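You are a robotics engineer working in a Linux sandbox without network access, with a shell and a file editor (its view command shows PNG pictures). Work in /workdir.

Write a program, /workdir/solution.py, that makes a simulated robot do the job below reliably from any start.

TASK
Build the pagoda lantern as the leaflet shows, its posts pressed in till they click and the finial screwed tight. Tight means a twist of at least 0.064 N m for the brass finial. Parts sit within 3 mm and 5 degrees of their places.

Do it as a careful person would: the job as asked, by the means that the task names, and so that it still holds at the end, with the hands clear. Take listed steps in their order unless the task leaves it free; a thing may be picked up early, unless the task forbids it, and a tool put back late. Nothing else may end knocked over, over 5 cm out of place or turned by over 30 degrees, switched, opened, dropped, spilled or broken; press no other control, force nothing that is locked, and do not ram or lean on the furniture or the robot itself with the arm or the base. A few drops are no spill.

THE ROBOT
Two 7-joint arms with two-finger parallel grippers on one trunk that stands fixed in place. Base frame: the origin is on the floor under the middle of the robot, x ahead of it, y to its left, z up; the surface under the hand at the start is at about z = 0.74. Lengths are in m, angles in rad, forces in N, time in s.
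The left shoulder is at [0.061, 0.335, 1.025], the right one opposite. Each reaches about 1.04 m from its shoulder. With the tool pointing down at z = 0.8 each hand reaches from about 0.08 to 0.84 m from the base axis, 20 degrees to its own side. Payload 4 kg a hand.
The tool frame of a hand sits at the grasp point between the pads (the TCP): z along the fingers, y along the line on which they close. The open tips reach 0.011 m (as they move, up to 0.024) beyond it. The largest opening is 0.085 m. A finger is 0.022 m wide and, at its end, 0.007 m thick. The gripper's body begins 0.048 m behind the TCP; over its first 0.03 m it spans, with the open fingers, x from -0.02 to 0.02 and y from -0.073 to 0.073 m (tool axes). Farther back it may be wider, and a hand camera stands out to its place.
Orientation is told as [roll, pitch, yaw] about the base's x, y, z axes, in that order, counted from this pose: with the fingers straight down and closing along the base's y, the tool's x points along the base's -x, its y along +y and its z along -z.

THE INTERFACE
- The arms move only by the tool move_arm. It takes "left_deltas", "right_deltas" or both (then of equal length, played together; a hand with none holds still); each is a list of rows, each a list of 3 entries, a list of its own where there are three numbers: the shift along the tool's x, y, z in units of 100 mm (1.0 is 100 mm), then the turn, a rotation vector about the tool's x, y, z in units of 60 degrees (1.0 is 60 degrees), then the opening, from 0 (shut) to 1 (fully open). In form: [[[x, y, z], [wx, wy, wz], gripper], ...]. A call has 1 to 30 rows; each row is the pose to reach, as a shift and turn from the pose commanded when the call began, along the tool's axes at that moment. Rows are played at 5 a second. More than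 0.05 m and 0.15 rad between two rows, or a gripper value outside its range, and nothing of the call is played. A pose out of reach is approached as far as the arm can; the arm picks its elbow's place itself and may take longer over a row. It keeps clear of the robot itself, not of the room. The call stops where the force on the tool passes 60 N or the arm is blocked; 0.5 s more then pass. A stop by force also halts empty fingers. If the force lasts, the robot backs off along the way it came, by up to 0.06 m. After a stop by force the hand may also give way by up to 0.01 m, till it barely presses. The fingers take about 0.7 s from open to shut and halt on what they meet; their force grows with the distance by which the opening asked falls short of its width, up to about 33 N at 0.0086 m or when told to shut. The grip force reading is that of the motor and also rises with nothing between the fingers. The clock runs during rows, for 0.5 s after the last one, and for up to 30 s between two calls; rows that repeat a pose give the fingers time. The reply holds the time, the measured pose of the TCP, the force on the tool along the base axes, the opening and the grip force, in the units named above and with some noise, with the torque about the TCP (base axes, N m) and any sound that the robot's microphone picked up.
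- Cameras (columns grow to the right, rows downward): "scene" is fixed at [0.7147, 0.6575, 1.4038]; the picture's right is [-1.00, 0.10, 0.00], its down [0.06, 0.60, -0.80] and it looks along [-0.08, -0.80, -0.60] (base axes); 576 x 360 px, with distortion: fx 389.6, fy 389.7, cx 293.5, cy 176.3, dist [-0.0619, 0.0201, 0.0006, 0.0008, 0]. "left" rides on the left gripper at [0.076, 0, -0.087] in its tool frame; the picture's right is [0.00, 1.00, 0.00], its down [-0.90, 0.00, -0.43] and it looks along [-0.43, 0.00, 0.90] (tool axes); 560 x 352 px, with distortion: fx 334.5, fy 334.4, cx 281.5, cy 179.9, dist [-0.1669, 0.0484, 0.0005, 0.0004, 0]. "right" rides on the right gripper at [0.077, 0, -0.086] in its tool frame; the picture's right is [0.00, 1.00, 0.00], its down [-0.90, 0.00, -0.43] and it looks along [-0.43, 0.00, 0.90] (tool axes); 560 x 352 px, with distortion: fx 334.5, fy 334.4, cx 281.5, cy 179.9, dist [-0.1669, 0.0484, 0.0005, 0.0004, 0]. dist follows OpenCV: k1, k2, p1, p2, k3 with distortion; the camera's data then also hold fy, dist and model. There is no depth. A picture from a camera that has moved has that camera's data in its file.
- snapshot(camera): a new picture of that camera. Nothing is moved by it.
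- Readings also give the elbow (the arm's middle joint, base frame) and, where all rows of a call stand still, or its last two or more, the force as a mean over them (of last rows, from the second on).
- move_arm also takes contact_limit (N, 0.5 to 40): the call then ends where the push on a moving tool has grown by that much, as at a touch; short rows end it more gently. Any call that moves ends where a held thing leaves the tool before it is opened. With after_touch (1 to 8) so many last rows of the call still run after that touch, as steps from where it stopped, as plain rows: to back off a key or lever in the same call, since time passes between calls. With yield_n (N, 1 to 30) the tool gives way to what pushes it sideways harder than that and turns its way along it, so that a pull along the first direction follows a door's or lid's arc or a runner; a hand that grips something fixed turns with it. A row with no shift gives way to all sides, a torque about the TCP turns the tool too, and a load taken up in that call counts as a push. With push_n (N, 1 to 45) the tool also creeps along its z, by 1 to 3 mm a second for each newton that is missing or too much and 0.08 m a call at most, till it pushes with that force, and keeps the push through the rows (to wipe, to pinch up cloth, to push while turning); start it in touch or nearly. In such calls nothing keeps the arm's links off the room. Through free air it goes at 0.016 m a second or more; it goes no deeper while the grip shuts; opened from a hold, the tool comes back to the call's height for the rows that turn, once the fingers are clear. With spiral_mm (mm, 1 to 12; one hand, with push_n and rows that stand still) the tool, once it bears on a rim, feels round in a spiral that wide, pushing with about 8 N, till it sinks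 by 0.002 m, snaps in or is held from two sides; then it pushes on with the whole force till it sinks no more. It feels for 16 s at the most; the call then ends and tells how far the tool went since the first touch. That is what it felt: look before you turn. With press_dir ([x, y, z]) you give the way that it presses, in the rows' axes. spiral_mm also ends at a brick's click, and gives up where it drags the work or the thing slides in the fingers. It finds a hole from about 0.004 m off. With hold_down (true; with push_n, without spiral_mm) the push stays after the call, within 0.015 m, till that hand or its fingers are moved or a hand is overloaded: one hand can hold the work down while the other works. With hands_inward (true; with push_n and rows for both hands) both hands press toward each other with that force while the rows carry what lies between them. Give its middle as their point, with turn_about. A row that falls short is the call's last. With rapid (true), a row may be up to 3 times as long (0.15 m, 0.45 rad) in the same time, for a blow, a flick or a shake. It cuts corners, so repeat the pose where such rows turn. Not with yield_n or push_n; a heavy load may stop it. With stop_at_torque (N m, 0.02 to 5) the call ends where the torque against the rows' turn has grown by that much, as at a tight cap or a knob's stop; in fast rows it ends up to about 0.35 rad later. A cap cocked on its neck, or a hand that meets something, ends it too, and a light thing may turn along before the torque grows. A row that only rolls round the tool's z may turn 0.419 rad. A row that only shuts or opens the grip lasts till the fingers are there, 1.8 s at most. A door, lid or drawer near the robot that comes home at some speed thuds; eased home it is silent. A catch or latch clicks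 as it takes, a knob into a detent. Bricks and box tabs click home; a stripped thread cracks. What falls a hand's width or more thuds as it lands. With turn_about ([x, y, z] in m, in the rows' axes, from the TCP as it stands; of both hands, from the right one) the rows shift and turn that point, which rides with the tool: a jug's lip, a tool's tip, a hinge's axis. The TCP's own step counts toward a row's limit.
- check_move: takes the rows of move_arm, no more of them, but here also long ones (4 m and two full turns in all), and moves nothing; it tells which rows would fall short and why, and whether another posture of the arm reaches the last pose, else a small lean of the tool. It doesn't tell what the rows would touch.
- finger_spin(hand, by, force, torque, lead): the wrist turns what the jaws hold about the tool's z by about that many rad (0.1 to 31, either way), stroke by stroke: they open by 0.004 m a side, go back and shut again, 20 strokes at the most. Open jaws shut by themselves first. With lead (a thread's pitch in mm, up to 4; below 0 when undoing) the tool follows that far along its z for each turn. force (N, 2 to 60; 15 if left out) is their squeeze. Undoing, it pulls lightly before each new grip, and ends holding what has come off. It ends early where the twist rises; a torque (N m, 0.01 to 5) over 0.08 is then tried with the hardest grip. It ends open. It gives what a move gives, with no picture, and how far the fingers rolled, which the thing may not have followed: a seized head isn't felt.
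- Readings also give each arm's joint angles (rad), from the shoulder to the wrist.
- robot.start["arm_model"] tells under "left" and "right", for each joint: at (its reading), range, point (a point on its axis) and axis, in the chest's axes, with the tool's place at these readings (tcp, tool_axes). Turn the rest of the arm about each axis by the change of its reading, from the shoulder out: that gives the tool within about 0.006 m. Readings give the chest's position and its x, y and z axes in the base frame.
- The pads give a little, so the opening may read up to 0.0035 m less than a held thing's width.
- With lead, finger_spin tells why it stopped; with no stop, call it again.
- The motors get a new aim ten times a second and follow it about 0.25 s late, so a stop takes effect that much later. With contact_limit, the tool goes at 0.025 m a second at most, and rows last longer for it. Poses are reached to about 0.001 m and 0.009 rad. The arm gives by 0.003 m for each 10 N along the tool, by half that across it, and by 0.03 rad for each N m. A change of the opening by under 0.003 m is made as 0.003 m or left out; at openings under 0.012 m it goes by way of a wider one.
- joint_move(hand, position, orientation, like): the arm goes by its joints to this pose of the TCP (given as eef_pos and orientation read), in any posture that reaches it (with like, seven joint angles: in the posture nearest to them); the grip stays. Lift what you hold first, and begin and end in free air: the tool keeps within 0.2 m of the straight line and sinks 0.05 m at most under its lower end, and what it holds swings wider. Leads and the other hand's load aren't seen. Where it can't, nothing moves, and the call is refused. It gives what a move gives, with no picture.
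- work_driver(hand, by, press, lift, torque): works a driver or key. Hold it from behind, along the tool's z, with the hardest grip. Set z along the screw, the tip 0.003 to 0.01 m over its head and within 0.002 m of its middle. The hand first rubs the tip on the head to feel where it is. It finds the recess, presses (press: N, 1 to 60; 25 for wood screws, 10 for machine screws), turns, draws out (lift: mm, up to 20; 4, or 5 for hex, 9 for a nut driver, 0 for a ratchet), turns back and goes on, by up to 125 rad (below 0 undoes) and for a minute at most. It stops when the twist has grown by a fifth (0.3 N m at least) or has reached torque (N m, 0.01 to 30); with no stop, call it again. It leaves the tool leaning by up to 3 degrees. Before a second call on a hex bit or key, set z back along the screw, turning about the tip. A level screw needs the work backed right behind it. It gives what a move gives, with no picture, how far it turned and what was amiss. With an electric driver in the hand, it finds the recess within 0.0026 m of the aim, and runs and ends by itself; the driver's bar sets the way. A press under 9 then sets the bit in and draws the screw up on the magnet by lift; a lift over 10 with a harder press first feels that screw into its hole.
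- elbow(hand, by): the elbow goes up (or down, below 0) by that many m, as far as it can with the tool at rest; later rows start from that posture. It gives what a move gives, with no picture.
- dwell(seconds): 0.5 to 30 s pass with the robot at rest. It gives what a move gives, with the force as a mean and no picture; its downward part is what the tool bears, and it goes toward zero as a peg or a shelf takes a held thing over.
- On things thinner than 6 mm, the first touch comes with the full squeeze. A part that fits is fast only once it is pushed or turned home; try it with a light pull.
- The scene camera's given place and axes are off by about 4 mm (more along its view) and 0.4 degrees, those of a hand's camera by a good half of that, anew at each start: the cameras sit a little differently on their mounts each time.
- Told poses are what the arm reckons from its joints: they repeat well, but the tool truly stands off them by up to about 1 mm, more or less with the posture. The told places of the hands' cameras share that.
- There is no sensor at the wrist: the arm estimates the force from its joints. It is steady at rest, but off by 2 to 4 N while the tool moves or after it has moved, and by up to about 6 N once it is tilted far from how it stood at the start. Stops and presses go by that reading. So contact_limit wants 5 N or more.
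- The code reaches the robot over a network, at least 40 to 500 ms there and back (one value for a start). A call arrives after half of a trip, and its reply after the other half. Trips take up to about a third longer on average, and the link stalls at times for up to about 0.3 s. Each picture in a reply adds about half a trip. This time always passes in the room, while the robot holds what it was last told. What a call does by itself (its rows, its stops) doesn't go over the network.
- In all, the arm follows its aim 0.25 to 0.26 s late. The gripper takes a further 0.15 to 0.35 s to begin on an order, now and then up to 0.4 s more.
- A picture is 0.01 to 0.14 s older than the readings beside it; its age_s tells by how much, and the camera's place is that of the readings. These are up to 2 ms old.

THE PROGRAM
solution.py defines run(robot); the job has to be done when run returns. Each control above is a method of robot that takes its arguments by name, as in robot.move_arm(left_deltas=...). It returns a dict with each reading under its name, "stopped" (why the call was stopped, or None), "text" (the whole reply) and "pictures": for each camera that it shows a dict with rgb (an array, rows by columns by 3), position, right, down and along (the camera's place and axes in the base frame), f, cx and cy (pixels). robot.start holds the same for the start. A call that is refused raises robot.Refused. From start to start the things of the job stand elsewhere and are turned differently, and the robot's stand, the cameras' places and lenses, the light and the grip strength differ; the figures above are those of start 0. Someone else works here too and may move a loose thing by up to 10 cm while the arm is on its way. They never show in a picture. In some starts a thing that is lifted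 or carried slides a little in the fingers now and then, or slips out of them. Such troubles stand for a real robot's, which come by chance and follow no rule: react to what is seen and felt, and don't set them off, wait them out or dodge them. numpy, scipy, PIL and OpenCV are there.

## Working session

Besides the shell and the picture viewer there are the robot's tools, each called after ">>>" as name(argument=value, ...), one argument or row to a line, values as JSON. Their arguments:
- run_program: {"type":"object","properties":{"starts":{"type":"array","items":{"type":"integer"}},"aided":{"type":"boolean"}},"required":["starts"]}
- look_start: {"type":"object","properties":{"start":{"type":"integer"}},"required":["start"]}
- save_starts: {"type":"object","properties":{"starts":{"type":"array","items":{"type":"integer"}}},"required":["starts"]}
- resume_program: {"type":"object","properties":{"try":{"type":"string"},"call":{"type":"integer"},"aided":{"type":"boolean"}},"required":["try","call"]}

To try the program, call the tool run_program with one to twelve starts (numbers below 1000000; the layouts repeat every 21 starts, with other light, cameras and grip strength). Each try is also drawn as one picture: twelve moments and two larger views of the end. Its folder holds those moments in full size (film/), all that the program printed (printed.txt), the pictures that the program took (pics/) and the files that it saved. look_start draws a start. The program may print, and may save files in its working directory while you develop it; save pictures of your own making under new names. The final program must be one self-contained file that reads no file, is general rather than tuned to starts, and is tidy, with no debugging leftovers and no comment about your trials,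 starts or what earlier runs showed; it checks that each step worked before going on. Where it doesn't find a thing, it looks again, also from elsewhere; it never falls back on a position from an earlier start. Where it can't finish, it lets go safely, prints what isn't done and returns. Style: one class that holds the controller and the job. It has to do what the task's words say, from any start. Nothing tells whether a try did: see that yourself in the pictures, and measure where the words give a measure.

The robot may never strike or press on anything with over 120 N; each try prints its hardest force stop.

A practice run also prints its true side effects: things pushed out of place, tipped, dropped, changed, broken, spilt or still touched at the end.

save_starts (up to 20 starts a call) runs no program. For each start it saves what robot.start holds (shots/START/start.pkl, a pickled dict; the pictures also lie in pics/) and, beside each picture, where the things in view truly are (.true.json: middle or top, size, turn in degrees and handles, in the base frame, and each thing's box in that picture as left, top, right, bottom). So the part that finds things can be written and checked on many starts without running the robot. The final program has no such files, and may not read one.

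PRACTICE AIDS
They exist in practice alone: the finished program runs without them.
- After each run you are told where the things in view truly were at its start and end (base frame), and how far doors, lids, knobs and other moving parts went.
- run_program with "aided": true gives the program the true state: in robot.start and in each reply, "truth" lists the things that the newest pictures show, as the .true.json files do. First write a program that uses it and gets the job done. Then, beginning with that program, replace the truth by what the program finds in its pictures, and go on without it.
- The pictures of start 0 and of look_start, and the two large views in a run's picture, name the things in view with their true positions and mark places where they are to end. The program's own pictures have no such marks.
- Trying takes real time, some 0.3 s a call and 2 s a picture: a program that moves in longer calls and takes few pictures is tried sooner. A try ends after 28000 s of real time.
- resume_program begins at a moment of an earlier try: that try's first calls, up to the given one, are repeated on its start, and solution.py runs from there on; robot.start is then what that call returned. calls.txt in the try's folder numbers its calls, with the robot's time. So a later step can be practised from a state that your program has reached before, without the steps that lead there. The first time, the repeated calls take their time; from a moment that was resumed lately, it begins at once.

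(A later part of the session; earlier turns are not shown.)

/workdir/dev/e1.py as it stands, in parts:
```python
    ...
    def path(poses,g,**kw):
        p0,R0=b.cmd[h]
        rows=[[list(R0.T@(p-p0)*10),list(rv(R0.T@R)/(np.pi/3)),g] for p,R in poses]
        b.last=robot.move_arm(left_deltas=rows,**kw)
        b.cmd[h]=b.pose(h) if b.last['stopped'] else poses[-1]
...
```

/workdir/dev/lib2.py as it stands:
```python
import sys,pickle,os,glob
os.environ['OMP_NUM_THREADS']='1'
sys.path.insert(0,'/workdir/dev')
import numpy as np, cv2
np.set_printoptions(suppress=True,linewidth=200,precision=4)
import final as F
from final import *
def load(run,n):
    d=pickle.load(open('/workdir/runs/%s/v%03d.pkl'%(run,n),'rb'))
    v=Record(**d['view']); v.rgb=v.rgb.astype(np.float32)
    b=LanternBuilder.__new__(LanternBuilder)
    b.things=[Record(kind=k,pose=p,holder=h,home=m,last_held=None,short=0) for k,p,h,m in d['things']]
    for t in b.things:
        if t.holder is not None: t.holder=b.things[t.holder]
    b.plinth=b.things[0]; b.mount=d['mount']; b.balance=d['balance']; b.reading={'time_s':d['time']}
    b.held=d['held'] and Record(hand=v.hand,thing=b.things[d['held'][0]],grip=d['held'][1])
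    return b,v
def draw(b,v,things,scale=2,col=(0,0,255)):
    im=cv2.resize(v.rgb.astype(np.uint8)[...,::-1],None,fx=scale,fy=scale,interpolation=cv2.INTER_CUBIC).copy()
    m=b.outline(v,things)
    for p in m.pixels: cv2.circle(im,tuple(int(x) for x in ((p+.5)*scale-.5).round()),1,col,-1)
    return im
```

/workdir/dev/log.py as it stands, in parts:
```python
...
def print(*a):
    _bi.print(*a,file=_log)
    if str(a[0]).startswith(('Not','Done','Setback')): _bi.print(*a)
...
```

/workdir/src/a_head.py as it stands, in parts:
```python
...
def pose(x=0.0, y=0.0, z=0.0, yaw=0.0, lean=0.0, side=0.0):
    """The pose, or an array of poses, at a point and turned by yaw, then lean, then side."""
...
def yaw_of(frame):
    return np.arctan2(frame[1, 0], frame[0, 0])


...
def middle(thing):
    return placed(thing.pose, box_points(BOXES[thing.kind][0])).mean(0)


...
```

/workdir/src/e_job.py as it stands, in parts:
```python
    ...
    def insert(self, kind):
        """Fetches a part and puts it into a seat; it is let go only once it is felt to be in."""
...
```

>>> run_program(
  starts=[67,68,69,70,71,72,73,74,75,76,77,78],
  aided=true,
)

```text
start 67: the program ran to its end; ended at 1010 s after 443 calls; force stops 0; side effects: none; picture: runs/027_start67/film.png
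truly, at the start (base frame, m): lantern plinth middle [0.765, 0.21, 0.756], turned 6.0 degrees; fretwork pane middle [0.599, 0.325, 0.793], turned -3.0 degrees; fretwork pane middle [0.596, 0.275, 0.793], turned -3.0 degrees; fretwork pane middle [0.593, 0.225, 0.793], turned -3.0 degrees; fretwork pane middle [0.59, 0.175, 0.793], turned -3.0 degrees; pink votive middle [0.569, -0.103, 0.77], turned -32.0 degrees; pagoda roof middle [0.713, -0.008, 0.784], turned -98.0 degrees; grooved post middle [0.572, -0.182, 0.808], turned -89.0 degrees; grooved post middle [0.573, -0.242, 0.808], turned -89.0 degrees; grooved post middle [0.633, -0.241, 0.808], turned -89.0 degrees; grooved post middle [0.632, -0.181, 0.808], turned -89.0 degrees; brass finial middle [0.578, 0.051, 0.754], turned 111.0 degrees; post block middle [0.602, -0.211, 0.751], turned -89.0 degrees; pane block middle [0.595, 0.25, 0.753], turned -93.0 degrees; drip pan middle [0.61, -0.338, 0.765], turned -90.0 degrees; drip pan middle [0.61, -0.425, 0.765], turned -90.0 degrees
truly, at the end (base frame, m): lantern plinth middle [0.764, 0.197, 0.756], turned 23.0 degrees; fretwork pane middle [0.745, 0.242, 0.811], turned 23.0 degrees; fretwork pane middle [0.718, 0.177, 0.811], turned -67.0 degrees; fretwork pane middle [0.784, 0.151, 0.811], turned 23.0 degrees; fretwork pane middle [0.81, 0.217, 0.811], turned -67.0 degrees; pink votive middle [0.765, 0.197, 0.794], turned 25.0 degrees; pagoda roof middle [0.764, 0.197, 0.904], turned -67.0 degrees; grooved post middle [0.699, 0.223, 0.811], turned 23.0 degrees; grooved post middle [0.83, 0.17, 0.811], turned 22.0 degrees; grooved post middle [0.738, 0.131, 0.811], turned -158.0 degrees; brass finial middle [0.764, 0.197, 0.959], turned 89.0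 degrees; drip pan middle [0.61, -0.425, 0.765], turned -90.0 degrees; drip pan middle [0.61, -0.512, 0.765], turned -90.0 degrees; drip pan middle [0.61, -0.338, 0.765], turned -90.0 degrees; drip pan middle [0.688, -0.469, 0.765], turned -90.0 degrees; drip pan middle [0.688, -0.381, 0.765], turned -90.0 degrees
Setback: the post slipped out of the fingers
Setback: the pane slipped out of the fingers
Done: the lantern is built.

start 68: the program ran to its end; ended at 989 s after 440 calls; force stops 0; side effects: none; picture: runs/027_start68/film.png
truly, at the start (base frame, m): lantern plinth middle [0.705, 0.017, 0.756], turned -79.0 degrees; fretwork pane middle [0.634, 0.313, 0.793], turned -2.0 degrees; fretwork pane middle [0.632, 0.263, 0.793], turned -2.0 degrees; fretwork pane middle [0.63, 0.213, 0.793], turned -2.0 degrees; fretwork pane middle [0.628, 0.163, 0.793], turned -2.0 degrees; pink votive middle [0.739, 0.249, 0.77], turned 15.0 degrees; pagoda roof middle [0.814, -0.204, 0.784], turned -94.0 degrees; grooved post middle [0.607, -0.127, 0.808], turned -100.0 degrees; grooved post middle [0.597, -0.186, 0.808], turned -100.0 degrees; grooved post middle [0.656, -0.197, 0.808], turned -100.0 degrees; grooved post middle [0.667, -0.137, 0.808], turned -100.0 degrees; brass finial middle [0.611, -0.284, 0.754], turned 111.0 degrees; drip pan middle [0.66, -0.388, 0.765], turned -90.0 degrees; drip pan middle [0.66, -0.475, 0.765], turned -90.0 degrees; post block middle [0.632, -0.162, 0.751], turned -100.0 degrees; pane block middle [0.631, 0.238, 0.753], turned -92.0 degrees
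truly, at the end (base frame, m): lantern plinth middle [0.701, 0.021, 0.756], turned -79.0 degrees; fretwork pane middle [0.71, -0.028, 0.811], turned 11.0 degrees; pagoda roof middle [0.701, 0.022, 0.904], turned -79.0 degrees; grooved post middle [0.661, -0.037, 0.811], turned -78.0 degrees; grooved post middle [0.759, -0.018, 0.811], turned -79.0 degrees; brass finial middle [0.701, 0.022, 0.959], turned 95.0 degrees; drip pan middle [0.66, -0.475, 0.765], turned -90.0 degrees; drip pan middle [0.66, -0.388, 0.765], turned -90.0 degrees; drip pan middle [0.66, -0.562, 0.765], turned -90.0 degrees; drip pan middle [0.738, -0.431, 0.765], turned -90.0 degrees; pane block middle [0.636, 0.236, 0.753], turned -94.0 degrees; peg board middle [0.75, -0.475, 0.753], turned -90.0 degrees; plain brass cup middle [0.835, -0.475, 0.771], turned -90.0 degrees; post block middle [0.631, -0.162, 0.751], turned -100.0 degrees; plain brass cup middle [0.835, -0.415, 0.771], turned -90.0 degrees; plain brass cup middle [0.835, -0.355, 0.771], turned -90.0 degrees
Setback: the finial slipped out of the fingers
Done: the lantern is built.

start 69: the program ran to its end; ended at 946 s after 378 calls; force stops 0; side effects: none; picture: runs/027_start69/film.png
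truly, at the start (base frame, m): lantern plinth middle [0.632, 0.126, 0.756], turned -93.0 degrees; fretwork pane middle [0.589, 0.402, 0.793], turned 1.0 degrees; fretwork pane middle [0.59, 0.352, 0.793], turned 1.0 degrees; fretwork pane middle [0.591, 0.302, 0.793], turned 1.0 degrees; fretwork pane middle [0.592, 0.252, 0.793], turned 1.0 degrees; pink votive middle [0.779, 0.292, 0.77], turned -7.0 degrees; pagoda roof middle [0.775, -0.102, 0.784], turned -86.0 degrees; grooved post middle [0.573, -0.097, 0.808], turned -103.0 degrees; grooved post middle [0.559, -0.156, 0.808], turned -103.0 degrees; grooved post middle [0.618, -0.169, 0.808], turned -103.0 degrees; grooved post middle [0.632, -0.111, 0.808], turned -103.0 degrees; brass finial middle [0.515, 0.197, 0.754], turned 123.0 degrees; pane block middle [0.591, 0.327, 0.753], turned -89.0 degrees; post block middle [0.596, -0.133, 0.751], turned -103.0 degrees; drip pan middle [0.61, -0.288, 0.765], turned -90.0 degrees; drip pan middle [0.61, -0.375, 0.765], turned -90.0 degrees
truly, at the end (base frame, m): lantern plinth middle [0.623, 0.126, 0.756], turned -93.0 degrees; fretwork pane middle [0.621, 0.076, 0.811], turned -3.0 degrees; pagoda roof middle [0.623, 0.126, 0.904], turned -93.0 degrees; grooved post middle [0.571, 0.078, 0.811], turned -93.0 degrees; grooved post middle [0.671, 0.074, 0.811], turned -93.0 degrees; brass finial middle [0.623, 0.126, 0.959], turned 88.0 degrees; drip pan middle [0.61, -0.462, 0.765], turned -90.0 degrees; drip pan middle [0.61, -0.375, 0.765], turned -90.0 degrees; pane block middle [0.591, 0.326, 0.753], turned -89.0 degrees; drip pan middle [0.688, -0.419, 0.765], turned -90.0 degrees; drip pan middle [0.61, -0.288, 0.765], turned -90.0 degrees;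 drip pan middle [0.688, -0.331, 0.765], turned -90.0 degrees; peg board middle [0.7, -0.375, 0.753], turned -90.0 degrees; plain brass cup middle [0.785, -0.315, 0.771], turned -90.0 degrees; plain brass cup middle [0.785, -0.255, 0.771], turned -90.0 degrees; post block middle [0.595, -0.133, 0.751], turned -103.0 degrees
Done: the lantern is built.

start 70: the program ran to its end; ended at 916 s after 393 calls; force stops 0; side effects: none; picture: runs/027_start70/film.png
truly, at the start (base frame, m): lantern plinth middle [0.676, 0.069, 0.756], turned -84.0 degrees; fretwork pane middle [0.613, 0.348, 0.793], turned -8.0 degrees; fretwork pane middle [0.606, 0.298, 0.793], turned -8.0 degrees; fretwork pane middle [0.599, 0.249, 0.793], turned -8.0 degrees; fretwork pane middle [0.592, 0.199, 0.793], turned -8.0 degrees; pink votive middle [0.717, 0.296, 0.77], turned 146.0 degrees; pagoda roof middle [0.743, -0.141, 0.784], turned -78.0 degrees; grooved post middle [0.538, -0.167, 0.808], turned -87.0 degrees; grooved post middle [0.541, -0.227, 0.808], turned -87.0 degrees; grooved post middle [0.601, -0.224, 0.808], turned -87.0 degrees; grooved post middle [0.598, -0.164, 0.808], turned -87.0 degrees; brass finial middle [0.79, 0.242, 0.754], turned -110.0 degrees; pane block middle [0.603, 0.274, 0.753], turned -98.0 degrees; post block middle [0.569, -0.196, 0.751], turned -87.0 degrees; drip pan middle [0.61, -0.338, 0.765], turned -90.0 degrees; drip pan middle [0.61, -0.425, 0.765], turned -90.0 degrees
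truly, at the end (base frame, m): lantern plinth middle [0.676, 0.068, 0.756], turned -85.0 degrees; fretwork pane middle [0.671, 0.118, 0.811], turned 5.0 degrees; pagoda roof middle [0.676, 0.068, 0.904], turned -85.0 degrees; grooved post middle [0.721, 0.122, 0.811], turned 4.0 degrees; grooved post middle [0.621, 0.113, 0.811], turned -84.0 degrees; brass finial middle [0.676, 0.068, 0.959], turned 118.0 degrees; drip pan middle [0.61, -0.425, 0.765], turned -90.0 degrees; drip pan middle [0.61, -0.512, 0.765], turned -90.0 degrees; drip pan middle [0.61, -0.338, 0.765], turned -90.0 degrees; drip pan middle [0.688, -0.469, 0.765], turned -90.0 degrees; drip pan middle [0.688, -0.381, 0.765], turned -90.0 degrees; pane block middle [0.603, 0.273, 0.753], turned -98.0 degrees; peg board middle [0.7, -0.425, 0.753], turned -90.0 degrees; post block middle [0.569, -0.196, 0.751], turned -88.0 degrees; plain brass cup middle [0.785, -0.425, 0.771], turned -90.0 degrees; plain brass cup middle [0.785, -0.485, 0.771], turned -90.0 degrees
Done: the lantern is built.

start 71: the program ran to its end; ended at 1107 s after 471 calls; force stops 0; side effects: none; picture: runs/027_start71/film.png
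truly, at the start (base frame, m): lantern plinth middle [0.71, -0.023, 0.756], turned 85.0 degrees; fretwork pane middle [0.597, 0.264, 0.793], turned 3.0 degrees; fretwork pane middle [0.6, 0.214, 0.793], turned 3.0 degrees; fretwork pane middle [0.603, 0.164, 0.793], turned 3.0 degrees; fretwork pane middle [0.605, 0.114, 0.793], turned 3.0 degrees; pink votive middle [0.805, 0.119, 0.77], turned -171.0 degrees; pagoda roof middle [0.768, -0.224, 0.784], turned -92.0 degrees; grooved post middle [0.572, -0.252, 0.808], turned -97.0 degrees; grooved post middle [0.565, -0.311, 0.808], turned -97.0 degrees; grooved post middle [0.624, -0.318, 0.808], turned -97.0 degrees; grooved post middle [0.631, -0.259, 0.808], turned -97.0 degrees; brass finial middle [0.592, -0.179, 0.754], turned -99.0 degrees; post block middle [0.598, -0.285, 0.751], turned -97.0 degrees; pane block middle [0.601, 0.189, 0.753], turned -87.0 degrees; drip pan middle [0.61, -0.438, 0.765], turned -90.0 degrees; drip pan middle [0.61, -0.525, 0.765], turned -90.0 degrees
truly, at the end (base frame, m): lantern plinth middle [0.712, -0.024, 0.756], turned 72.0 degrees; fretwork pane middle [0.728, 0.023, 0.811], turned -18.0 degrees; fretwork pane middle [0.76, -0.04, 0.811], turned 73.0 degrees; fretwork pane middle [0.665, -0.009, 0.811], turned 72.0 degrees; pink votive middle [0.712, -0.025, 0.794], turned 135.0 degrees; pagoda roof middle [0.712, -0.025, 0.904], turned -107.0 degrees; grooved post middle [0.775, 0.008, 0.811], turned -107.0 degrees; grooved post middle [0.649, -0.057, 0.811], turned -17.0 degrees; grooved post middle [0.68, 0.038, 0.811], turned -18.0 degrees; brass finial middle [0.712, -0.025, 0.959], turned 75.0 degrees; drip pan middle [0.61, -0.438, 0.765], turned -90.0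 degrees; drip pan middle [0.61, -0.525, 0.765], turned -90.0 degrees; drip pan middle [0.688, -0.481, 0.765], turned -90.0 degrees; drip pan middle [0.61, -0.612, 0.765], turned -90.0 degrees; post block middle [0.584, -0.285, 0.751], turned -102.0 degrees; drip pan middle [0.688, -0.569, 0.765], turned -90.0 degrees
Setback: the post doesn't go into its place
Done: the lantern is built.

start 72: the program ran to its end; ended at 967 s after 428 calls; force stops 0; side effects: none; picture: runs/027_start72/film.png
truly, at the start (base frame, m): lantern plinth middle [0.59, 0.001, 0.756], turned -8.0 degrees; fretwork pane middle [0.593, 0.363, 0.793], turned -3.0 degrees; fretwork pane middle [0.591, 0.313, 0.793], turned -3.0 degrees; fretwork pane middle [0.588, 0.263, 0.793], turned -3.0 degrees; fretwork pane middle [0.585, 0.213, 0.793], turned -3.0 degrees; pink votive middle [0.697, 0.154, 0.77], turned -145.0 degrees; pagoda roof middle [0.786, -0.156, 0.784], turned -87.0 degrees; grooved post middle [0.553, -0.157, 0.808], turned -71.0 degrees; grooved post middle [0.572, -0.214, 0.808], turned -71.0 degrees; grooved post middle [0.629, -0.194, 0.808], turned -71.0 degrees; grooved post middle [0.609, -0.138, 0.808], turned -71.0 degrees; brass finial middle [0.772, 0.145, 0.754], turned 129.0 degrees; pane block middle [0.589, 0.288, 0.753], turned -93.0 degrees; post block middle [0.591, -0.176, 0.751], turned -71.0 degrees; drip pan middle [0.61, -0.338, 0.765], turned -90.0 degrees; drip pan middle [0.61, -0.425, 0.765], turned -90.0 degrees
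truly, at the end (base frame, m): lantern plinth middle [0.59, 0.001, 0.756], turned -9.0 degrees; fretwork pane middle [0.583, -0.048, 0.811], turned -9.0 degrees; fretwork pane middle [0.54, 0.008, 0.811], turned -99.0 degrees; pink votive middle [0.591, 0.0, 0.794], turned -125.0 degrees; pagoda roof middle [0.59, 0.001, 0.904], turned -99.0 degrees; grooved post middle [0.533, -0.041, 0.811], turned -8.0 degrees; grooved post middle [0.632, -0.056, 0.811], turned -98.0 degrees; grooved post middle [0.548, 0.058, 0.811], turned -8.0 degrees; brass finial middle [0.59, 0.001, 0.959], turned 37.0 degrees; drip pan middle [0.61, -0.425, 0.765], turned -90.0 degrees; drip pan middle [0.61, -0.512, 0.765], turned -90.0 degrees; drip pan middle [0.61, -0.338, 0.765], turned -90.0 degrees; drip pan middle [0.688, -0.469, 0.765], turned -90.0 degrees; drip pan middle [0.688, -0.381, 0.765], turned -90.0 degrees; pane block middle [0.589, 0.288, 0.753], turned -93.0 degrees; peg board middle [0.7, -0.425, 0.753], turned -90.0 degrees
Setback: the finial is no longer where it was
Done: the lantern is built.

start 73: the program ran to its end; ended at 1036 s after 389 calls; force stops 0; side effects: none; picture: runs/027_start73/film.png
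truly, at the start (base frame, m): lantern plinth middle [0.645, -0.032, 0.756], turned -104.0 degrees; fretwork pane middle [0.597, 0.253, 0.793], turned 0.0 degrees; fretwork pane middle [0.597, 0.203, 0.793], turned 0.0 degrees; fretwork pane middle [0.597, 0.153, 0.793], turned 0.0 degrees; fretwork pane middle [0.597, 0.103, 0.793], turned 0.0 degrees; pink votive middle [0.746, 0.145, 0.77], turned 173.0 degrees; pagoda roof middle [0.77, -0.215, 0.784], turned -90.0 degrees; grooved post middle [0.573, -0.224, 0.808], turned -84.0 degrees; grooved post middle [0.579, -0.284, 0.808], turned -84.0 degrees; grooved post middle [0.639, -0.278, 0.808], turned -84.0 degrees; grooved post middle [0.633, -0.219, 0.808], turned -84.0 degrees; brass finial middle [0.786, 0.05, 0.754], turned -43.0 degrees; pane block middle [0.597, 0.178, 0.753], turned -90.0 degrees; post block middle [0.606, -0.251, 0.751], turned -84.0 degrees; drip pan middle [0.61, -0.438, 0.765], turned -90.0 degrees; drip pan middle [0.61, -0.525, 0.765], turned -90.0 degrees
truly, at the end (base frame, m): lantern plinth middle [0.646, -0.032, 0.756], turned -104.0 degrees; pagoda roof middle [0.646, -0.032, 0.904], turned -104.0 degrees; brass finial middle [0.646, -0.032, 0.959], turned 80.0 degrees; drip pan middle [0.61, -0.438, 0.765], turned -90.0 degrees; drip pan middle [0.61, -0.525, 0.765], turned -90.0 degrees; drip pan middle [0.688, -0.481, 0.765], turned -90.0 degrees; drip pan middle [0.61, -0.612, 0.765], turned -90.0 degrees; drip pan middle [0.688, -0.569, 0.765], turned -90.0 degrees; peg board middle [0.7, -0.525, 0.753], turned -90.0 degrees; post block middle [0.605, -0.252, 0.751], turned -85.0 degrees; plain brass cup middle [0.785, -0.465, 0.771], turned -90.0 degrees;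 plain brass cup middle [0.785, -0.405, 0.771], turned -90.0 degrees; plain brass cup middle [0.785, -0.525, 0.771], turned -90.0 degrees; pane block middle [0.597, 0.178, 0.753], turned -90.0 degrees
Done: the lantern is built.

start 74: the program ran to its end; ended at 900 s after 366 calls; force stops 0; side effects: none; picture: runs/027_start74/film.png
truly, at the start (base frame, m): lantern plinth middle [0.642, 0.024, 0.756], turned -91.0 degrees; fretwork pane middle [0.636, 0.293, 0.793], turned 7.0 degrees; fretwork pane middle [0.642, 0.244, 0.793], turned 7.0 degrees; fretwork pane middle [0.648, 0.194, 0.793], turned 7.0 degrees; fretwork pane middle [0.654, 0.144, 0.793], turned 7.0 degrees; pink votive middle [0.837, 0.073, 0.77], turned 19.0 degrees; pagoda roof middle [0.815, -0.126, 0.784], turned -93.0 degrees; grooved post middle [0.587, -0.186, 0.808], turned -89.0 degrees; grooved post middle [0.588, -0.246, 0.808], turned -89.0 degrees; grooved post middle [0.648, -0.245, 0.808], turned -89.0 degrees; grooved post middle [0.647, -0.185, 0.808], turned -89.0 degrees; brass finial middle [0.764, 0.174, 0.754], turned -116.0 degrees; post block middle [0.618, -0.215, 0.751], turned -89.0 degrees; drip pan middle [0.66, -0.388, 0.765], turned -90.0 degrees; pane block middle [0.645, 0.219, 0.753], turned -83.0 degrees; drip pan middle [0.66, -0.475, 0.765], turned -90.0 degrees
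truly, at the end (base frame, m): lantern plinth middle [0.642, 0.023, 0.756], turned -90.0 degrees; fretwork pane middle [0.642, 0.073, 0.811], turned 0.0 degrees; pink votive middle [0.642, 0.023, 0.794], turned 1.0 degrees; pagoda roof middle [0.642, 0.023, 0.904], turned -90.0 degrees; grooved post middle [0.692, 0.073, 0.811], turned 0.0 degrees; brass finial middle [0.642, 0.023, 0.959], turned 107.0 degrees; drip pan middle [0.66, -0.475, 0.765], turned -90.0 degrees; drip pan middle [0.66, -0.388, 0.765], turned -90.0 degrees; drip pan middle [0.66, -0.562, 0.765], turned -90.0 degrees; drip pan middle [0.738, -0.431, 0.765], turned -90.0 degrees; drip pan middle [0.738, -0.519, 0.765], turned -90.0 degrees; peg board middle [0.75, -0.475, 0.753], turned -90.0 degrees; post block middle [0.617, -0.215, 0.751], turned -89.0 degrees; pane block middle [0.645, 0.218, 0.753], turned -83.0 degrees; plain brass cup middle [0.835, -0.475, 0.771], turned -90.0 degrees; plain brass cup middle [0.835, -0.415, 0.771], turned -90.0 degrees
Done: the lantern is built.

start 75: the program ran to its end; ended at 950 s after 389 calls; force stops 0; side effects: none; picture: runs/027_start75/film.png
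truly, at the start (base frame, m): lantern plinth middle [0.651, 0.014, 0.756], turned -175.0 degrees; fretwork pane middle [0.646, 0.305, 0.793], turned -7.0 degrees; fretwork pane middle [0.639, 0.256, 0.793], turned -7.0 degrees; fretwork pane middle [0.633, 0.206, 0.793], turned -7.0 degrees; fretwork pane middle [0.627, 0.156, 0.793], turned -7.0 degrees; pink votive middle [0.785, 0.02, 0.77], turned -6.0 degrees; pagoda roof middle [0.836, -0.179, 0.784], turned -88.0 degrees; grooved post middle [0.611, -0.136, 0.808], turned -69.0 degrees; grooved post middle [0.633, -0.192, 0.808], turned -69.0 degrees; grooved post middle [0.689, -0.17, 0.808], turned -69.0 degrees; grooved post middle [0.667, -0.114, 0.808], turned -69.0 degrees; brass finial middle [0.693, -0.285, 0.754], turned -83.0 degrees; post block middle [0.65, -0.153, 0.751], turned -69.0 degrees; drip pan middle [0.66, -0.388, 0.765], turned -90.0 degrees; pane block middle [0.636, 0.231, 0.753], turned -97.0 degrees; drip pan middle [0.66, -0.475, 0.765], turned -90.0 degrees
truly, at the end (base frame, m): lantern plinth middle [0.65, 0.013, 0.756], turned -175.0 degrees; fretwork pane middle [0.646, 0.063, 0.811], turned 4.0 degrees; pink votive middle [0.651, 0.013, 0.794], turned 50.0 degrees; pagoda roof middle [0.65, 0.013, 0.904], turned -85.0 degrees; grooved post middle [0.696, 0.067, 0.811], turned 6.0 degrees; brass finial middle [0.65, 0.013, 0.959], turned 159.0 degrees; drip pan middle [0.66, -0.475, 0.765], turned -90.0 degrees; drip pan middle [0.66, -0.388, 0.765], turned -90.0 degrees; drip pan middle [0.66, -0.562, 0.765], turned -90.0 degrees; drip pan middle [0.738, -0.431, 0.765], turned -90.0 degrees; drip pan middle [0.738, -0.519, 0.765], turned -90.0 degrees; peg board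 middle [0.75, -0.475, 0.753], turned -90.0 degrees; pane block middle [0.636, 0.231, 0.753], turned -97.0 degrees; plain brass cup middle [0.835, -0.475, 0.771], turned -90.0 degrees; plain brass cup middle [0.835, -0.415, 0.771], turned -90.0 degrees; plain brass cup middle [0.835, -0.535, 0.771], turned -90.0 degrees
Done: the lantern is built.

start 76: the program ran to its end; ended at 847 s after 360 calls; force stops 0; side effects: none; picture: runs/027_start76/film.png
truly, at the start (base frame, m): lantern plinth middle [0.595, -0.106, 0.756], turned -92.0 degrees; fretwork pane middle [0.6, 0.169, 0.793], turned -4.0 degrees; fretwork pane middle [0.597, 0.119, 0.793], turned -4.0 degrees; fretwork pane middle [0.593, 0.07, 0.793], turned -4.0 degrees; fretwork pane middle [0.59, 0.02, 0.793], turned -4.0 degrees; pink votive middle [0.814, 0.135, 0.77], turned -135.0 degrees; pagoda roof middle [0.773, -0.263, 0.784], turned -90.0 degrees; grooved post middle [0.564, -0.321, 0.808], turned -85.0 degrees; grooved post middle [0.569, -0.381, 0.808], turned -85.0 degrees; grooved post middle [0.629, -0.376, 0.808], turned -85.0 degrees; grooved post middle [0.623, -0.316, 0.808], turned -85.0 degrees; brass finial middle [0.713, -0.042, 0.754], turned -106.0 degrees; post block middle [0.596, -0.348, 0.751], turned -85.0 degrees; pane block middle [0.595, 0.095, 0.753], turned -94.0 degrees; drip pan middle [0.61, -0.488, 0.765], turned -90.0 degrees; drip pan middle [0.61, -0.575, 0.765], turned -90.0 degrees
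truly, at the end (base frame, m): lantern plinth middle [0.597, -0.104, 0.756], turned -93.0 degrees; fretwork pane middle [0.594, -0.154, 0.811], turned -3.0 degrees; fretwork pane middle [0.599, -0.055, 0.811], turned -3.0 degrees; pink votive middle [0.598, -0.105, 0.794], turned -173.0 degrees; pagoda roof middle [0.597, -0.104, 0.904], turned -92.0 degrees; grooved post middle [0.65, -0.057, 0.811], turned -93.0 degrees; grooved post middle [0.645, -0.156, 0.811], turned -93.0 degrees; grooved post middle [0.55, -0.052, 0.811], turned -93.0 degrees; grooved post middle [0.545, -0.152, 0.811], turned -93.0 degrees; brass finial middle [0.597, -0.104, 0.959], turned 74.0 degrees; drip pan middle [0.61, -0.488, 0.765], turned -90.0 degrees; post block middle [0.596, -0.349, 0.751], turned -85.0 degrees; drip pan middle [0.61, -0.575, 0.765], turned -90.0 degrees; drip pan middle [0.688, -0.531, 0.765], turned -90.0 degrees; drip pan middle [0.61, -0.662, 0.765], turned -90.0 degrees; drip pan middle [0.688, -0.619, 0.765], turned -90.0 degrees
Done: the lantern is built.

start 77: the program ran to its end; ended at 908 s after 412 calls; force stops 0; side effects: none; picture: runs/027_start77/film.png
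truly, at the start (base frame, m): lantern plinth middle [0.722, 0.076, 0.756], turned 174.0 degrees; fretwork pane middle [0.624, 0.348, 0.793], turned -6.0 degrees; fretwork pane middle [0.619, 0.299, 0.793], turned -6.0 degrees; fretwork pane middle [0.615, 0.249, 0.793], turned -6.0 degrees; fretwork pane middle [0.61, 0.199, 0.793], turned -6.0 degrees; pink votive middle [0.848, 0.182, 0.77], turned 171.0 degrees; pagoda roof middle [0.747, -0.119, 0.784], turned -91.0 degrees; grooved post middle [0.552, -0.136, 0.808], turned -97.0 degrees; grooved post middle [0.545, -0.196, 0.808], turned -97.0 degrees; grooved post middle [0.604, -0.203, 0.808], turned -97.0 degrees; grooved post middle [0.611, -0.143, 0.808], turned -97.0 degrees; brass finial middle [0.551, 0.093, 0.754], turned 121.0 degrees; pane block middle [0.617, 0.274, 0.753], turned -96.0 degrees; post block middle [0.578, -0.169, 0.751], turned -97.0 degrees; drip pan middle [0.61, -0.338, 0.765], turned -90.0 degrees; drip pan middle [0.61, -0.425, 0.765], turned -90.0 degrees
truly, at the end (base frame, m): lantern plinth middle [0.715, 0.079, 0.756], turned -157.0 degrees; pagoda roof middle [0.715, 0.079, 0.904], turned -66.0 degrees; grooved post middle [0.649, 0.106, 0.811], turned -67.0 degrees; brass finial middle [0.715, 0.079, 0.959], turned 90.0 degrees; drip pan middle [0.61, -0.425, 0.765], turned -90.0 degrees; drip pan middle [0.61, -0.512, 0.765], turned -90.0 degrees; drip pan middle [0.61, -0.338, 0.765], turned -90.0 degrees; drip pan middle [0.688, -0.469, 0.765], turned -90.0 degrees; drip pan middle [0.688, -0.381, 0.765], turned -90.0 degrees; pane block middle [0.617, 0.274, 0.753], turned -96.0 degrees; peg board middle [0.7, -0.425, 0.753], turned -90.0 degrees; plain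 brass cup middle [0.785, -0.425, 0.771], turned -90.0 degrees; plain brass cup middle [0.785, -0.485, 0.771], turned -90.0 degrees; plain brass cup middle [0.785, -0.365, 0.771], turned -90.0 degrees; blue-banded cup middle [0.785, -0.545, 0.771], turned -90.0 degrees; post block middle [0.577, -0.169, 0.751], turned -97.0 degrees
Done: the lantern is built.

start 78: the program ran to its end; ended at 1001 s after 443 calls; force stops 0; side effects: none; picture: runs/027_start78/film.png
truly, at the start (base frame, m): lantern plinth middle [0.677, 0.11, 0.756], turned -84.0 degrees; fretwork pane middle [0.591, 0.402, 0.793], turned 1.0 degrees; fretwork pane middle [0.592, 0.352, 0.793], turned 1.0 degrees; fretwork pane middle [0.593, 0.302, 0.793], turned 1.0 degrees; fretwork pane middle [0.594, 0.252, 0.793], turned 1.0 degrees; pink votive middle [0.711, 0.334, 0.77], turned -91.0 degrees; pagoda roof middle [0.762, -0.107, 0.784], turned -84.0 degrees; grooved post middle [0.567, -0.076, 0.808], turned -93.0 degrees; grooved post middle [0.564, -0.136, 0.808], turned -93.0 degrees; grooved post middle [0.624, -0.139, 0.808], turned -93.0 degrees; grooved post middle [0.627, -0.079, 0.808], turned -93.0 degrees; brass finial middle [0.815, 0.092, 0.754], turned -52.0 degrees; pane block middle [0.593, 0.327, 0.753], turned -89.0 degrees; drip pan middle [0.61, -0.288, 0.765], turned -90.0 degrees; post block middle [0.596, -0.108, 0.751], turned -93.0 degrees; drip pan middle [0.61, -0.375, 0.765], turned -90.0 degrees
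truly, at the end (base frame, m): lantern plinth middle [0.677, 0.11, 0.756], turned -85.0 degrees; fretwork pane middle [0.673, 0.16, 0.811], turned 5.0 degrees; fretwork pane middle [0.681, 0.06, 0.811], turned 5.0 degrees; pink votive middle [0.677, 0.11, 0.794], turned -56.0 degrees; pagoda roof middle [0.677, 0.11, 0.904], turned -85.0 degrees; grooved post middle [0.623, 0.156, 0.811], turned -87.0 degrees; grooved post middle [0.723, 0.164, 0.811], turned -86.0 degrees; brass finial middle [0.677, 0.11, 0.959], turned 69.0 degrees; drip pan middle [0.61, -0.462, 0.765], turned -90.0 degrees; drip pan middle [0.61, -0.375, 0.765], turned -90.0 degrees; pane block middle [0.592, 0.327, 0.753], turned -89.0 degrees; drip pan middle [0.688, -0.419, 0.765], turned -90.0 degrees; drip pan middle [0.61, -0.288, 0.765], turned -90.0 degrees; drip pan middle [0.688, -0.331, 0.765], turned -90.0 degrees; peg board middle [0.7, -0.375, 0.753], turned -90.0 degrees; plain brass cup middle [0.785, -0.435, 0.771], turned -90.0 degrees
Setback: the post slipped out of the fingers
Setback: the votive slipped out of the fingers
Done: the lantern is built.
```

```bash
cd /workdir; sed -n 1,200p runs/027_start71/log.txt | cut -c1-190 | grep -v "fit v8 " | sed -n 1,90p
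```

```text
  56.9   fit v12 plinth q 0.94 d [-1.   0.7 -0. ] err [ 1.  -0.3  0.5] tilt 0
  78.9   fit v16 plinth q 0.97 d [-0.5 -0.5 -0. ] err [ 0.5 -0.7  0.5] tilt 0
  78.9 calibrate left [ 0.1 -1.1 -0.4] [-5.3  2.1  1.6] right [ 0.4 -1.8  0.3] [-0.7  1.8 -1.1]
  78.9 map_table cpu 39
 113.1   fit v17 plinth q 0.84 d [-0.6 -0.1 -0. ] err [ 0.2 -0.6  0.5] tilt 0
 118.3   fit v18 plinth q 0.87 d [-0.1  0.2  0. ] err [ 0.3 -1.   1. ] tilt 0
 118.3 take plinth right True cost 0.0 [0.709, -0.025, 0.788, 0.701, 0.2, -0.0] op 0.0500 cpu 43
 124.6   fit v19 plinth q 0.91 d [0.6 0.4 0. ] err [ 0.4 -0.1  0.5] tilt 0
 124.6 bring_plinth_into_reach [ 0.711 -0.023  0.74 ] -1.88 cpu 45
 134.0   fit v20 finial q 0.86 d [-1.2 -0.8 -0. ] err [-0.3 -1.2 -0.7] tilt 85
 139.2   fit v21 finial q 0.83 d [-0.1  0.4  0. ] err [-0.4 -0.6  0. ] tilt 85
 139.2 take finial right True cost 9.6 [0.593, -0.174, 0.769, 1.427, -0.57, -0.0] op 0.0269 cpu 48
 149.2 descend short -1.0 off [-0.4 -0.2]
 149.2 lower finial short -1.0 [0.578, -0.134, 0.767, -1.573, 0.904, 0.002]
 152.2 put_aside finial -> True [ 0.578 -0.148  0.74 ] up 1.00
 170.9   fit v22 post block q 0.89 d [0.1 0.5 0. ] err [ 0.7 -0.1  0. ] tilt 0
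 170.9   fit v22 post q 0.86 d [-0.   0.1 -0. ] err [0.3 0.2 0.5] tilt 0
 176.3   fit v23 post q 0.60 d [ 0.2  0.3 -0. ] err [ 0.7 -0.3 -0. ] tilt 0
 176.3 take post left True cost 1.1 [0.567, -0.251, 0.861, -0.118, 0.4, -0.0] op 0.0160 cpu 53
 180.8   fit v24 plinth q 0.84 d [ 0.3 -0.   0. ] err [ 0.7 -0.1  0.5] tilt 0
 184.2 descend short 2.0 off [ 0.1 -0.2]
 184.2 lower post short 2.0 [0.77, 0.01, 0.866, -0.292, 0.405, 0.002]
 206.3 push 15 F [-2.8, -0.9, 13.7]
 208.1 call move_arm ['heard: snap']
 208.1 push 25 F [-9.2, -3.8, 23.6]
 209.2 press post height 1.1 True
 215.0   fit v25 post block q 0.89 d [-0.2 -0.2  0. ] err [ 0.5 -0.3  0. ] tilt 0
 215.0   fit v25 post q 0.97 d [-0.1  0.1 -0. ] err [0.7 0.  0.5] tilt 0
 220.3   fit v26 post q 0.94 d [ 0.6 -0.3  0. ] err [ 1.4 -0.2  0.8] tilt 0
 220.3 take post right True cost 0.5 [0.628, -0.259, 0.862, -0.117, 0.3, -0.0] op 0.0160 cpu 54
 224.5   fit v27 plinth q 0.85 d [ 0.3 -0.4  0. ] err [ 1.  -0.4  0.5] tilt 0
 230.7 descend short 1.7 off [-0.2  0.3]
 230.7 lower post short 1.7 [0.678, 0.035, 0.864, 1.257, 0.295, -0.002]
 251.9 push 15 F [2.0, 0.3, 13.6]
 253.6 call move_arm ['heard: snap']
 253.6 push 25 F [-3.6, 1.5, 24.6]
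 254.8 press post height 1.6 True
 263.8   fit v28 post block q 0.88 d [-0.1  0.2 -0. ] err [ 0.3 -0.2 -0. ] tilt 0
 263.8   fit v28 post q 0.99 d [-0.1  0.  -0. ] err [ 0.6 -0.4  0.5] tilt 0
 268.9   fit v29 post q 1.00 d [ 0.   0.1 -0. ] err [ 0.2  0.2 -0.5] tilt 0
 268.9 take post right True cost 0.5 [0.621, -0.318, 0.862, -0.112, 0.3, -0.0] op 0.0160 cpu 56
 272.7   fit v30 plinth q 0.79 d [-0.2  0.7  0. ] err [0.8 0.2 0.5] tilt 0
 278.5 descend short 8.9 off [0.  0.2]
 296.3 call move_arm ['the right tool went since the first touch: [-0.0049, 0.0005, -0.0024]']
 296.3 push 12 F [-0.1, -6.3, 8.2]
 296.3 lower post short -2.3 [0.736, -0.084, 0.863, -0.316, 0.314, -0.003]
 307.6 call move_arm ['heard: snap']
 307.6 push 15 F [-6.3, -2.3, 14.6]
 308.8 press post height 0.7 True
 314.1   fit v31 post block q 0.98 d [-0.4 -0.2  0. ] err [ 1.  -0.3 -0. ] tilt 0
 314.1   fit v31 post q 0.90 d [-0. -0. -0.] err [ 0.6 -0.6  0.5] tilt 0
 319.2   fit v32 post q 0.67 d [ 0.5 -0.7  0. ] err [ 2.  -0.7  0.7] tilt 0
 319.2 take post right True cost 0.2 [0.563, -0.311, 0.862, -0.12, 0.1, -0.0] op 0.0160 cpu 57
 323.3   fit v33 plinth q 0.85 d [ 0.3 -1.   0. ] err [0.1 0.2 0.5] tilt 0
 326.4 descend short 11.9 off [-0.2 -0.1]
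 343.5 call move_arm ['the right tool went since the first touch: [0.0036, -0.0047, -0.0023]']
 343.5 push 12 F [-2.2, 2.6, 7.0]
 343.5 lower post short 9.7 [0.65, -0.06, 0.874, -0.335, 0.084, 0.043]
 350.4 descend short -1.3 off [-0.3 -0.3]
 350.4 lower post short -1.3 [0.662, -0.046, 0.874, -0.32, 0.093, -0.009]
 351.9   fit v34 plinth q 0.86 d [ 0.1 -0.2 -0. ] err [0.2 0.1 0.5] tilt 0
 355.1 descend short 10.9 off [-0.6  0.2]
 372.3 call move_arm ['the right tool went since the first touch: [0.0059, 0.0009, -0.0023]']
 372.3 push 12 F [-4.5, -3.2, 8.0]
 372.3 lower post short 8.7 [0.652, -0.054, 0.872, -0.315, 0.085, -0.007]
 379.1 descend short -2.7 off [-0.5 -0.3]
 379.1 lower post short -2.7 [0.661, -0.048, 0.871, -0.316, 0.098, 0.005]
 380.7   fit v35 plinth q 0.86 d [-0.2  0.1 -0. ] err [-0.   0.2  0.5] tilt 0
 383.8 descend short 10.9 off [0.1 0.2]
 400.9 call move_arm ['the right tool went since the first touch: [0.0019, -0.006, -0.0021]']
 400.9 push 12 F [1.0, 4.2, 7.0]
 400.9 lower post short 8.9 [0.649, -0.061, 0.87, -0.295, 0.103, 0.025]
 406.8 descend short -2.4 off [-0.3  0.1]
 406.8 lower post short -2.4 [0.663, -0.046, 0.869, -0.318, 0.087, -0.012]
 408.5   fit v36 plinth q 0.87 d [ 0.1  0.1 -0. ] err [0.  0.3 0.5] tilt 0
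 411.6 descend short 13.5 off [0. 0.]
 428.7 call move_arm ['the right tool went since the first touch: [0.0003, -0.0061, -0.0023]']
 428.7 push 12 F [1.8, 1.6, 6.5]
 428.7 lower post short 11.1 [0.647, -0.062, 0.869, -0.288, 0.11, 0.023]
 434.3 descend short -0.3 off [0.3 0.5]
 434.3 lower post short -0.3 [0.663, -0.046, 0.869, -0.323, 0.089, -0.007]
Setback: the post doesn't go into its place
 441.0 descend short 11.7 off [ 0.1 -0.1]
 458.1 call move_arm ['the right tool went since the first touch: [0.0003, 0.0054, -0.0073]']
 458.1 push 6 F [-2.3, -3.0, 3.5]
 458.1 lower post short 4.5 [0.563, -0.306, 0.859, -0.065, 0.084, -0.005]
 492.6   fit v44 plinth q 0.93 d [ 0.3 -0.2 -0. ] err [1.4 0.1 0.5] tilt 0
 492.6   fit v44 roof q 0.93 d [-0.   0.2  0. ] err [0.5 0.1 0.5] tilt 0
 492.6   fit v44 post block q 0.31 d [-1.6 -2.8  0. ] err [12.3 -3.1 -0. ] tilt 0
 492.6   fit v44 post block q 0.78 d [ 0.5 -1.7  0. ] err [ 0.5 -0.7 -0. ] tilt 0
```

```bash
cd /workdir; sed -n 90,125p runs/027_start71/log.txt | cut -c1-190; cat > /tmp/t3.py <<'E'
import sys; sys.path.insert(0,'/workdir/dev')
from lib2 import *
run='027_start71'
ims=[]
for n in (30,31,32,33,34,35,36):
    b,v=load(run,n)
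    if b.held:
        t=b.held.thing
        c=middle(t); ts=[x for x in v.truth if x['name']=='grooved post']
        x=min(ts,key=lambda x:np.linalg.norm(c-x['centre'])); print(n,(c-x['centre'])*1e3,x, yaw_of(t.pose)*57.3, np.degrees(np.arccos(t.pose[2,2])))
        if n in (32,33,35,36): ims.append(draw(b,v,[t,b.plinth],2)[100:,200:900])
cv2.imwrite('/workdir/view/t1.png',np.vstack([np.hstack(ims[i:i+2]) for i in (0,2)]))
E
python3 /tmp/t3.py
```

```text
Setback: the post doesn't go into its place
 441.0 descend short 11.7 off [ 0.1 -0.1]
 458.1 call move_arm ['the right tool went since the first touch: [0.0003, 0.0054, -0.0073]']
 458.1 push 6 F [-2.3, -3.0, 3.5]
 458.1 lower post short 4.5 [0.563, -0.306, 0.859, -0.065, 0.084, -0.005]
 492.6   fit v44 plinth q 0.93 d [ 0.3 -0.2 -0. ] err [1.4 0.1 0.5] tilt 0
 492.6   fit v44 roof q 0.93 d [-0.   0.2  0. ] err [0.5 0.1 0.5] tilt 0
 492.6   fit v44 post block q 0.31 d [-1.6 -2.8  0. ] err [12.3 -3.1 -0. ] tilt 0
 492.6   fit v44 post block q 0.78 d [ 0.5 -1.7  0. ] err [ 0.5 -0.7 -0. ] tilt 0
 492.6 find post block True
 492.6   fit v44 pane block q 0.87 d [0.2 0.1 0. ] err [0.8 0.5 0. ] tilt 0
 492.6   fit v44 votive q 0.91 d [0.  0.3 0. ] err [1.4 0.7 0. ] tilt 0
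 492.6   fit v44 finial q 1.00 d [ 0.6 -0.7  0. ] err [ 0.6 -0.7  0. ] tilt 0
 492.6 pin_down post 0.96 up -0.01 [ 0.585 -0.304  0.772] err [ 1.  -0.3  2. ] tilt 90
 522.1 pin_down post 0.95 up 0.01 [ 0.585 -0.305  0.77 ] err [ 0.9 -0.5  0.4] tilt 90
 522.1 map_table cpu 80
 542.6   fit v49 post q 0.95 d [-0.   0.1 -0. ] err [ 0.9 -0.4  0.4] tilt 90
 547.6   fit v50 post q 0.98 d [ 0.4 -0.6  0. ] err [ 1.2 -0.4  0.4] tilt 90
 547.6 take post right True cost 8.3 [0.579, -0.304, 0.793, -0.041, -0.565, -0.0] op 0.0160 cpu 89
 552.5   fit v51 plinth q 0.90 d [-0.2 -1.4 -0. ] err [ 1.1 -1.3  0.5] tilt 0
 559.4 descend short 0.9 off [ 0.4 -0.1]
 559.4 lower post short 0.9 [0.643, -0.078, 0.806, 1.254, 1.004, 0.01]
 571.6 call move_arm ['heard: snap']
 571.6 push 15 F [-5.2, -3.3, 14.6]
 572.7 press post height 0.6 True
 585.9   fit v52 votive q 0.96 d [-0.  -0.7  0. ] err [1.4 0.  0. ] tilt 0
 590.9   fit v53 votive q 0.93 d [0.5 0.2 0. ] err [ 1.9 -0.4  0.7] tilt 0
 590.9 take votive left True cost 2.6 [0.802, 0.12, 0.801, -0.124, 0.4, -0.0] op 0.0399 cpu 90
 594.2   fit v54 votive q 0.82 d [-0.1  0.4 -1.2] err [ 1.2 -0.2 -1.2] tilt 0
 594.2   fit v54 votive q 0.72 d [-0.1  0.3 -0. ] err [ 1.2 -0.3 -0. ] tilt 0
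 594.2   fit v54 plinth q 0.91 d [ 0.4  0.8 -0. ] err [ 0.6 -0.5  0.5] tilt 0
 601.2 descend short 1.2 off [ 0.5 -0.6]
 601.2 lower votive short 1.2 [0.71, -0.022, 0.825, -1.076, 0.398, -0.003]
 604.3   fit v55 plinth q 0.88 d [ 0.1 -0.2 -0. ] err [ 0.7 -0.7  0.5] tilt 0
 604.3   fit v55 votive q 0.98 d [ 0.2 -0.4 -0. ] err [ 0.9 -0.  -0. ] tilt 0
 621.0   fit v56 pane block q 0.81 d [-0.3 -0.3  0. ] err [0.5 0.2 0. ] tilt 0
30 [ 0.0685 -0.2929  0.3649] {'name': 'grooved post', 'centre': [0.744, -0.086, 0.845], 'size': [0.016, 0.016, 0.117], 'yaw': -108.0, 'tilt': 0, 'foot_top_z': [0.787, 0.904]} -17.677109880362437 0.021089604571295113
32 [1.44   0.0501 0.6547] {'name': 'grooved post', 'centre': [0.564, -0.311, 0.809], 'size': [0.016, 0.016, 0.117], 'yaw': -97.0, 'tilt': 0, 'foot_top_z': [0.75, 0.867]} -6.929147216797171 0.6967742343372457
33 [ 1.7625 -0.3879  0.8801] {'name': 'grooved post', 'centre': [0.647, -0.055, 0.844], 'size': [0.016, 0.016, 0.117], 'yaw': -109.0, 'tilt': 1, 'foot_top_z': [0.785, 0.902]} -18.064929564837207 0.3092144401139388
34 [ 3.0733 -0.951  -0.0765] {'name': 'grooved post', 'centre': [0.646, -0.055, 0.846], 'size': [0.016, 0.016, 0.117], 'yaw': -108.0, 'tilt': 3, 'foot_top_z': [0.787, 0.905]} -17.758902788885084 0.4376267811656915
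35 [ 5.0237 -1.8434  0.0393] {'name': 'grooved post', 'centre': [0.644, -0.054, 0.846], 'size': [0.016, 0.016, 0.117], 'yaw': -108.0, 'tilt': 7, 'foot_top_z': [0.787, 0.905]} -17.927046760881122 0.18132233620392152
36 [ 7.5493 -2.7277  2.5001] {'name': 'grooved post', 'centre': [0.642, -0.053, 0.843], 'size': [0.016, 0.016, 0.117], 'yaw': -108.0, 'tilt': 10, 'foot_top_z': [0.784, 0.902]} -17.680704902092117 0.1876432622096529
```

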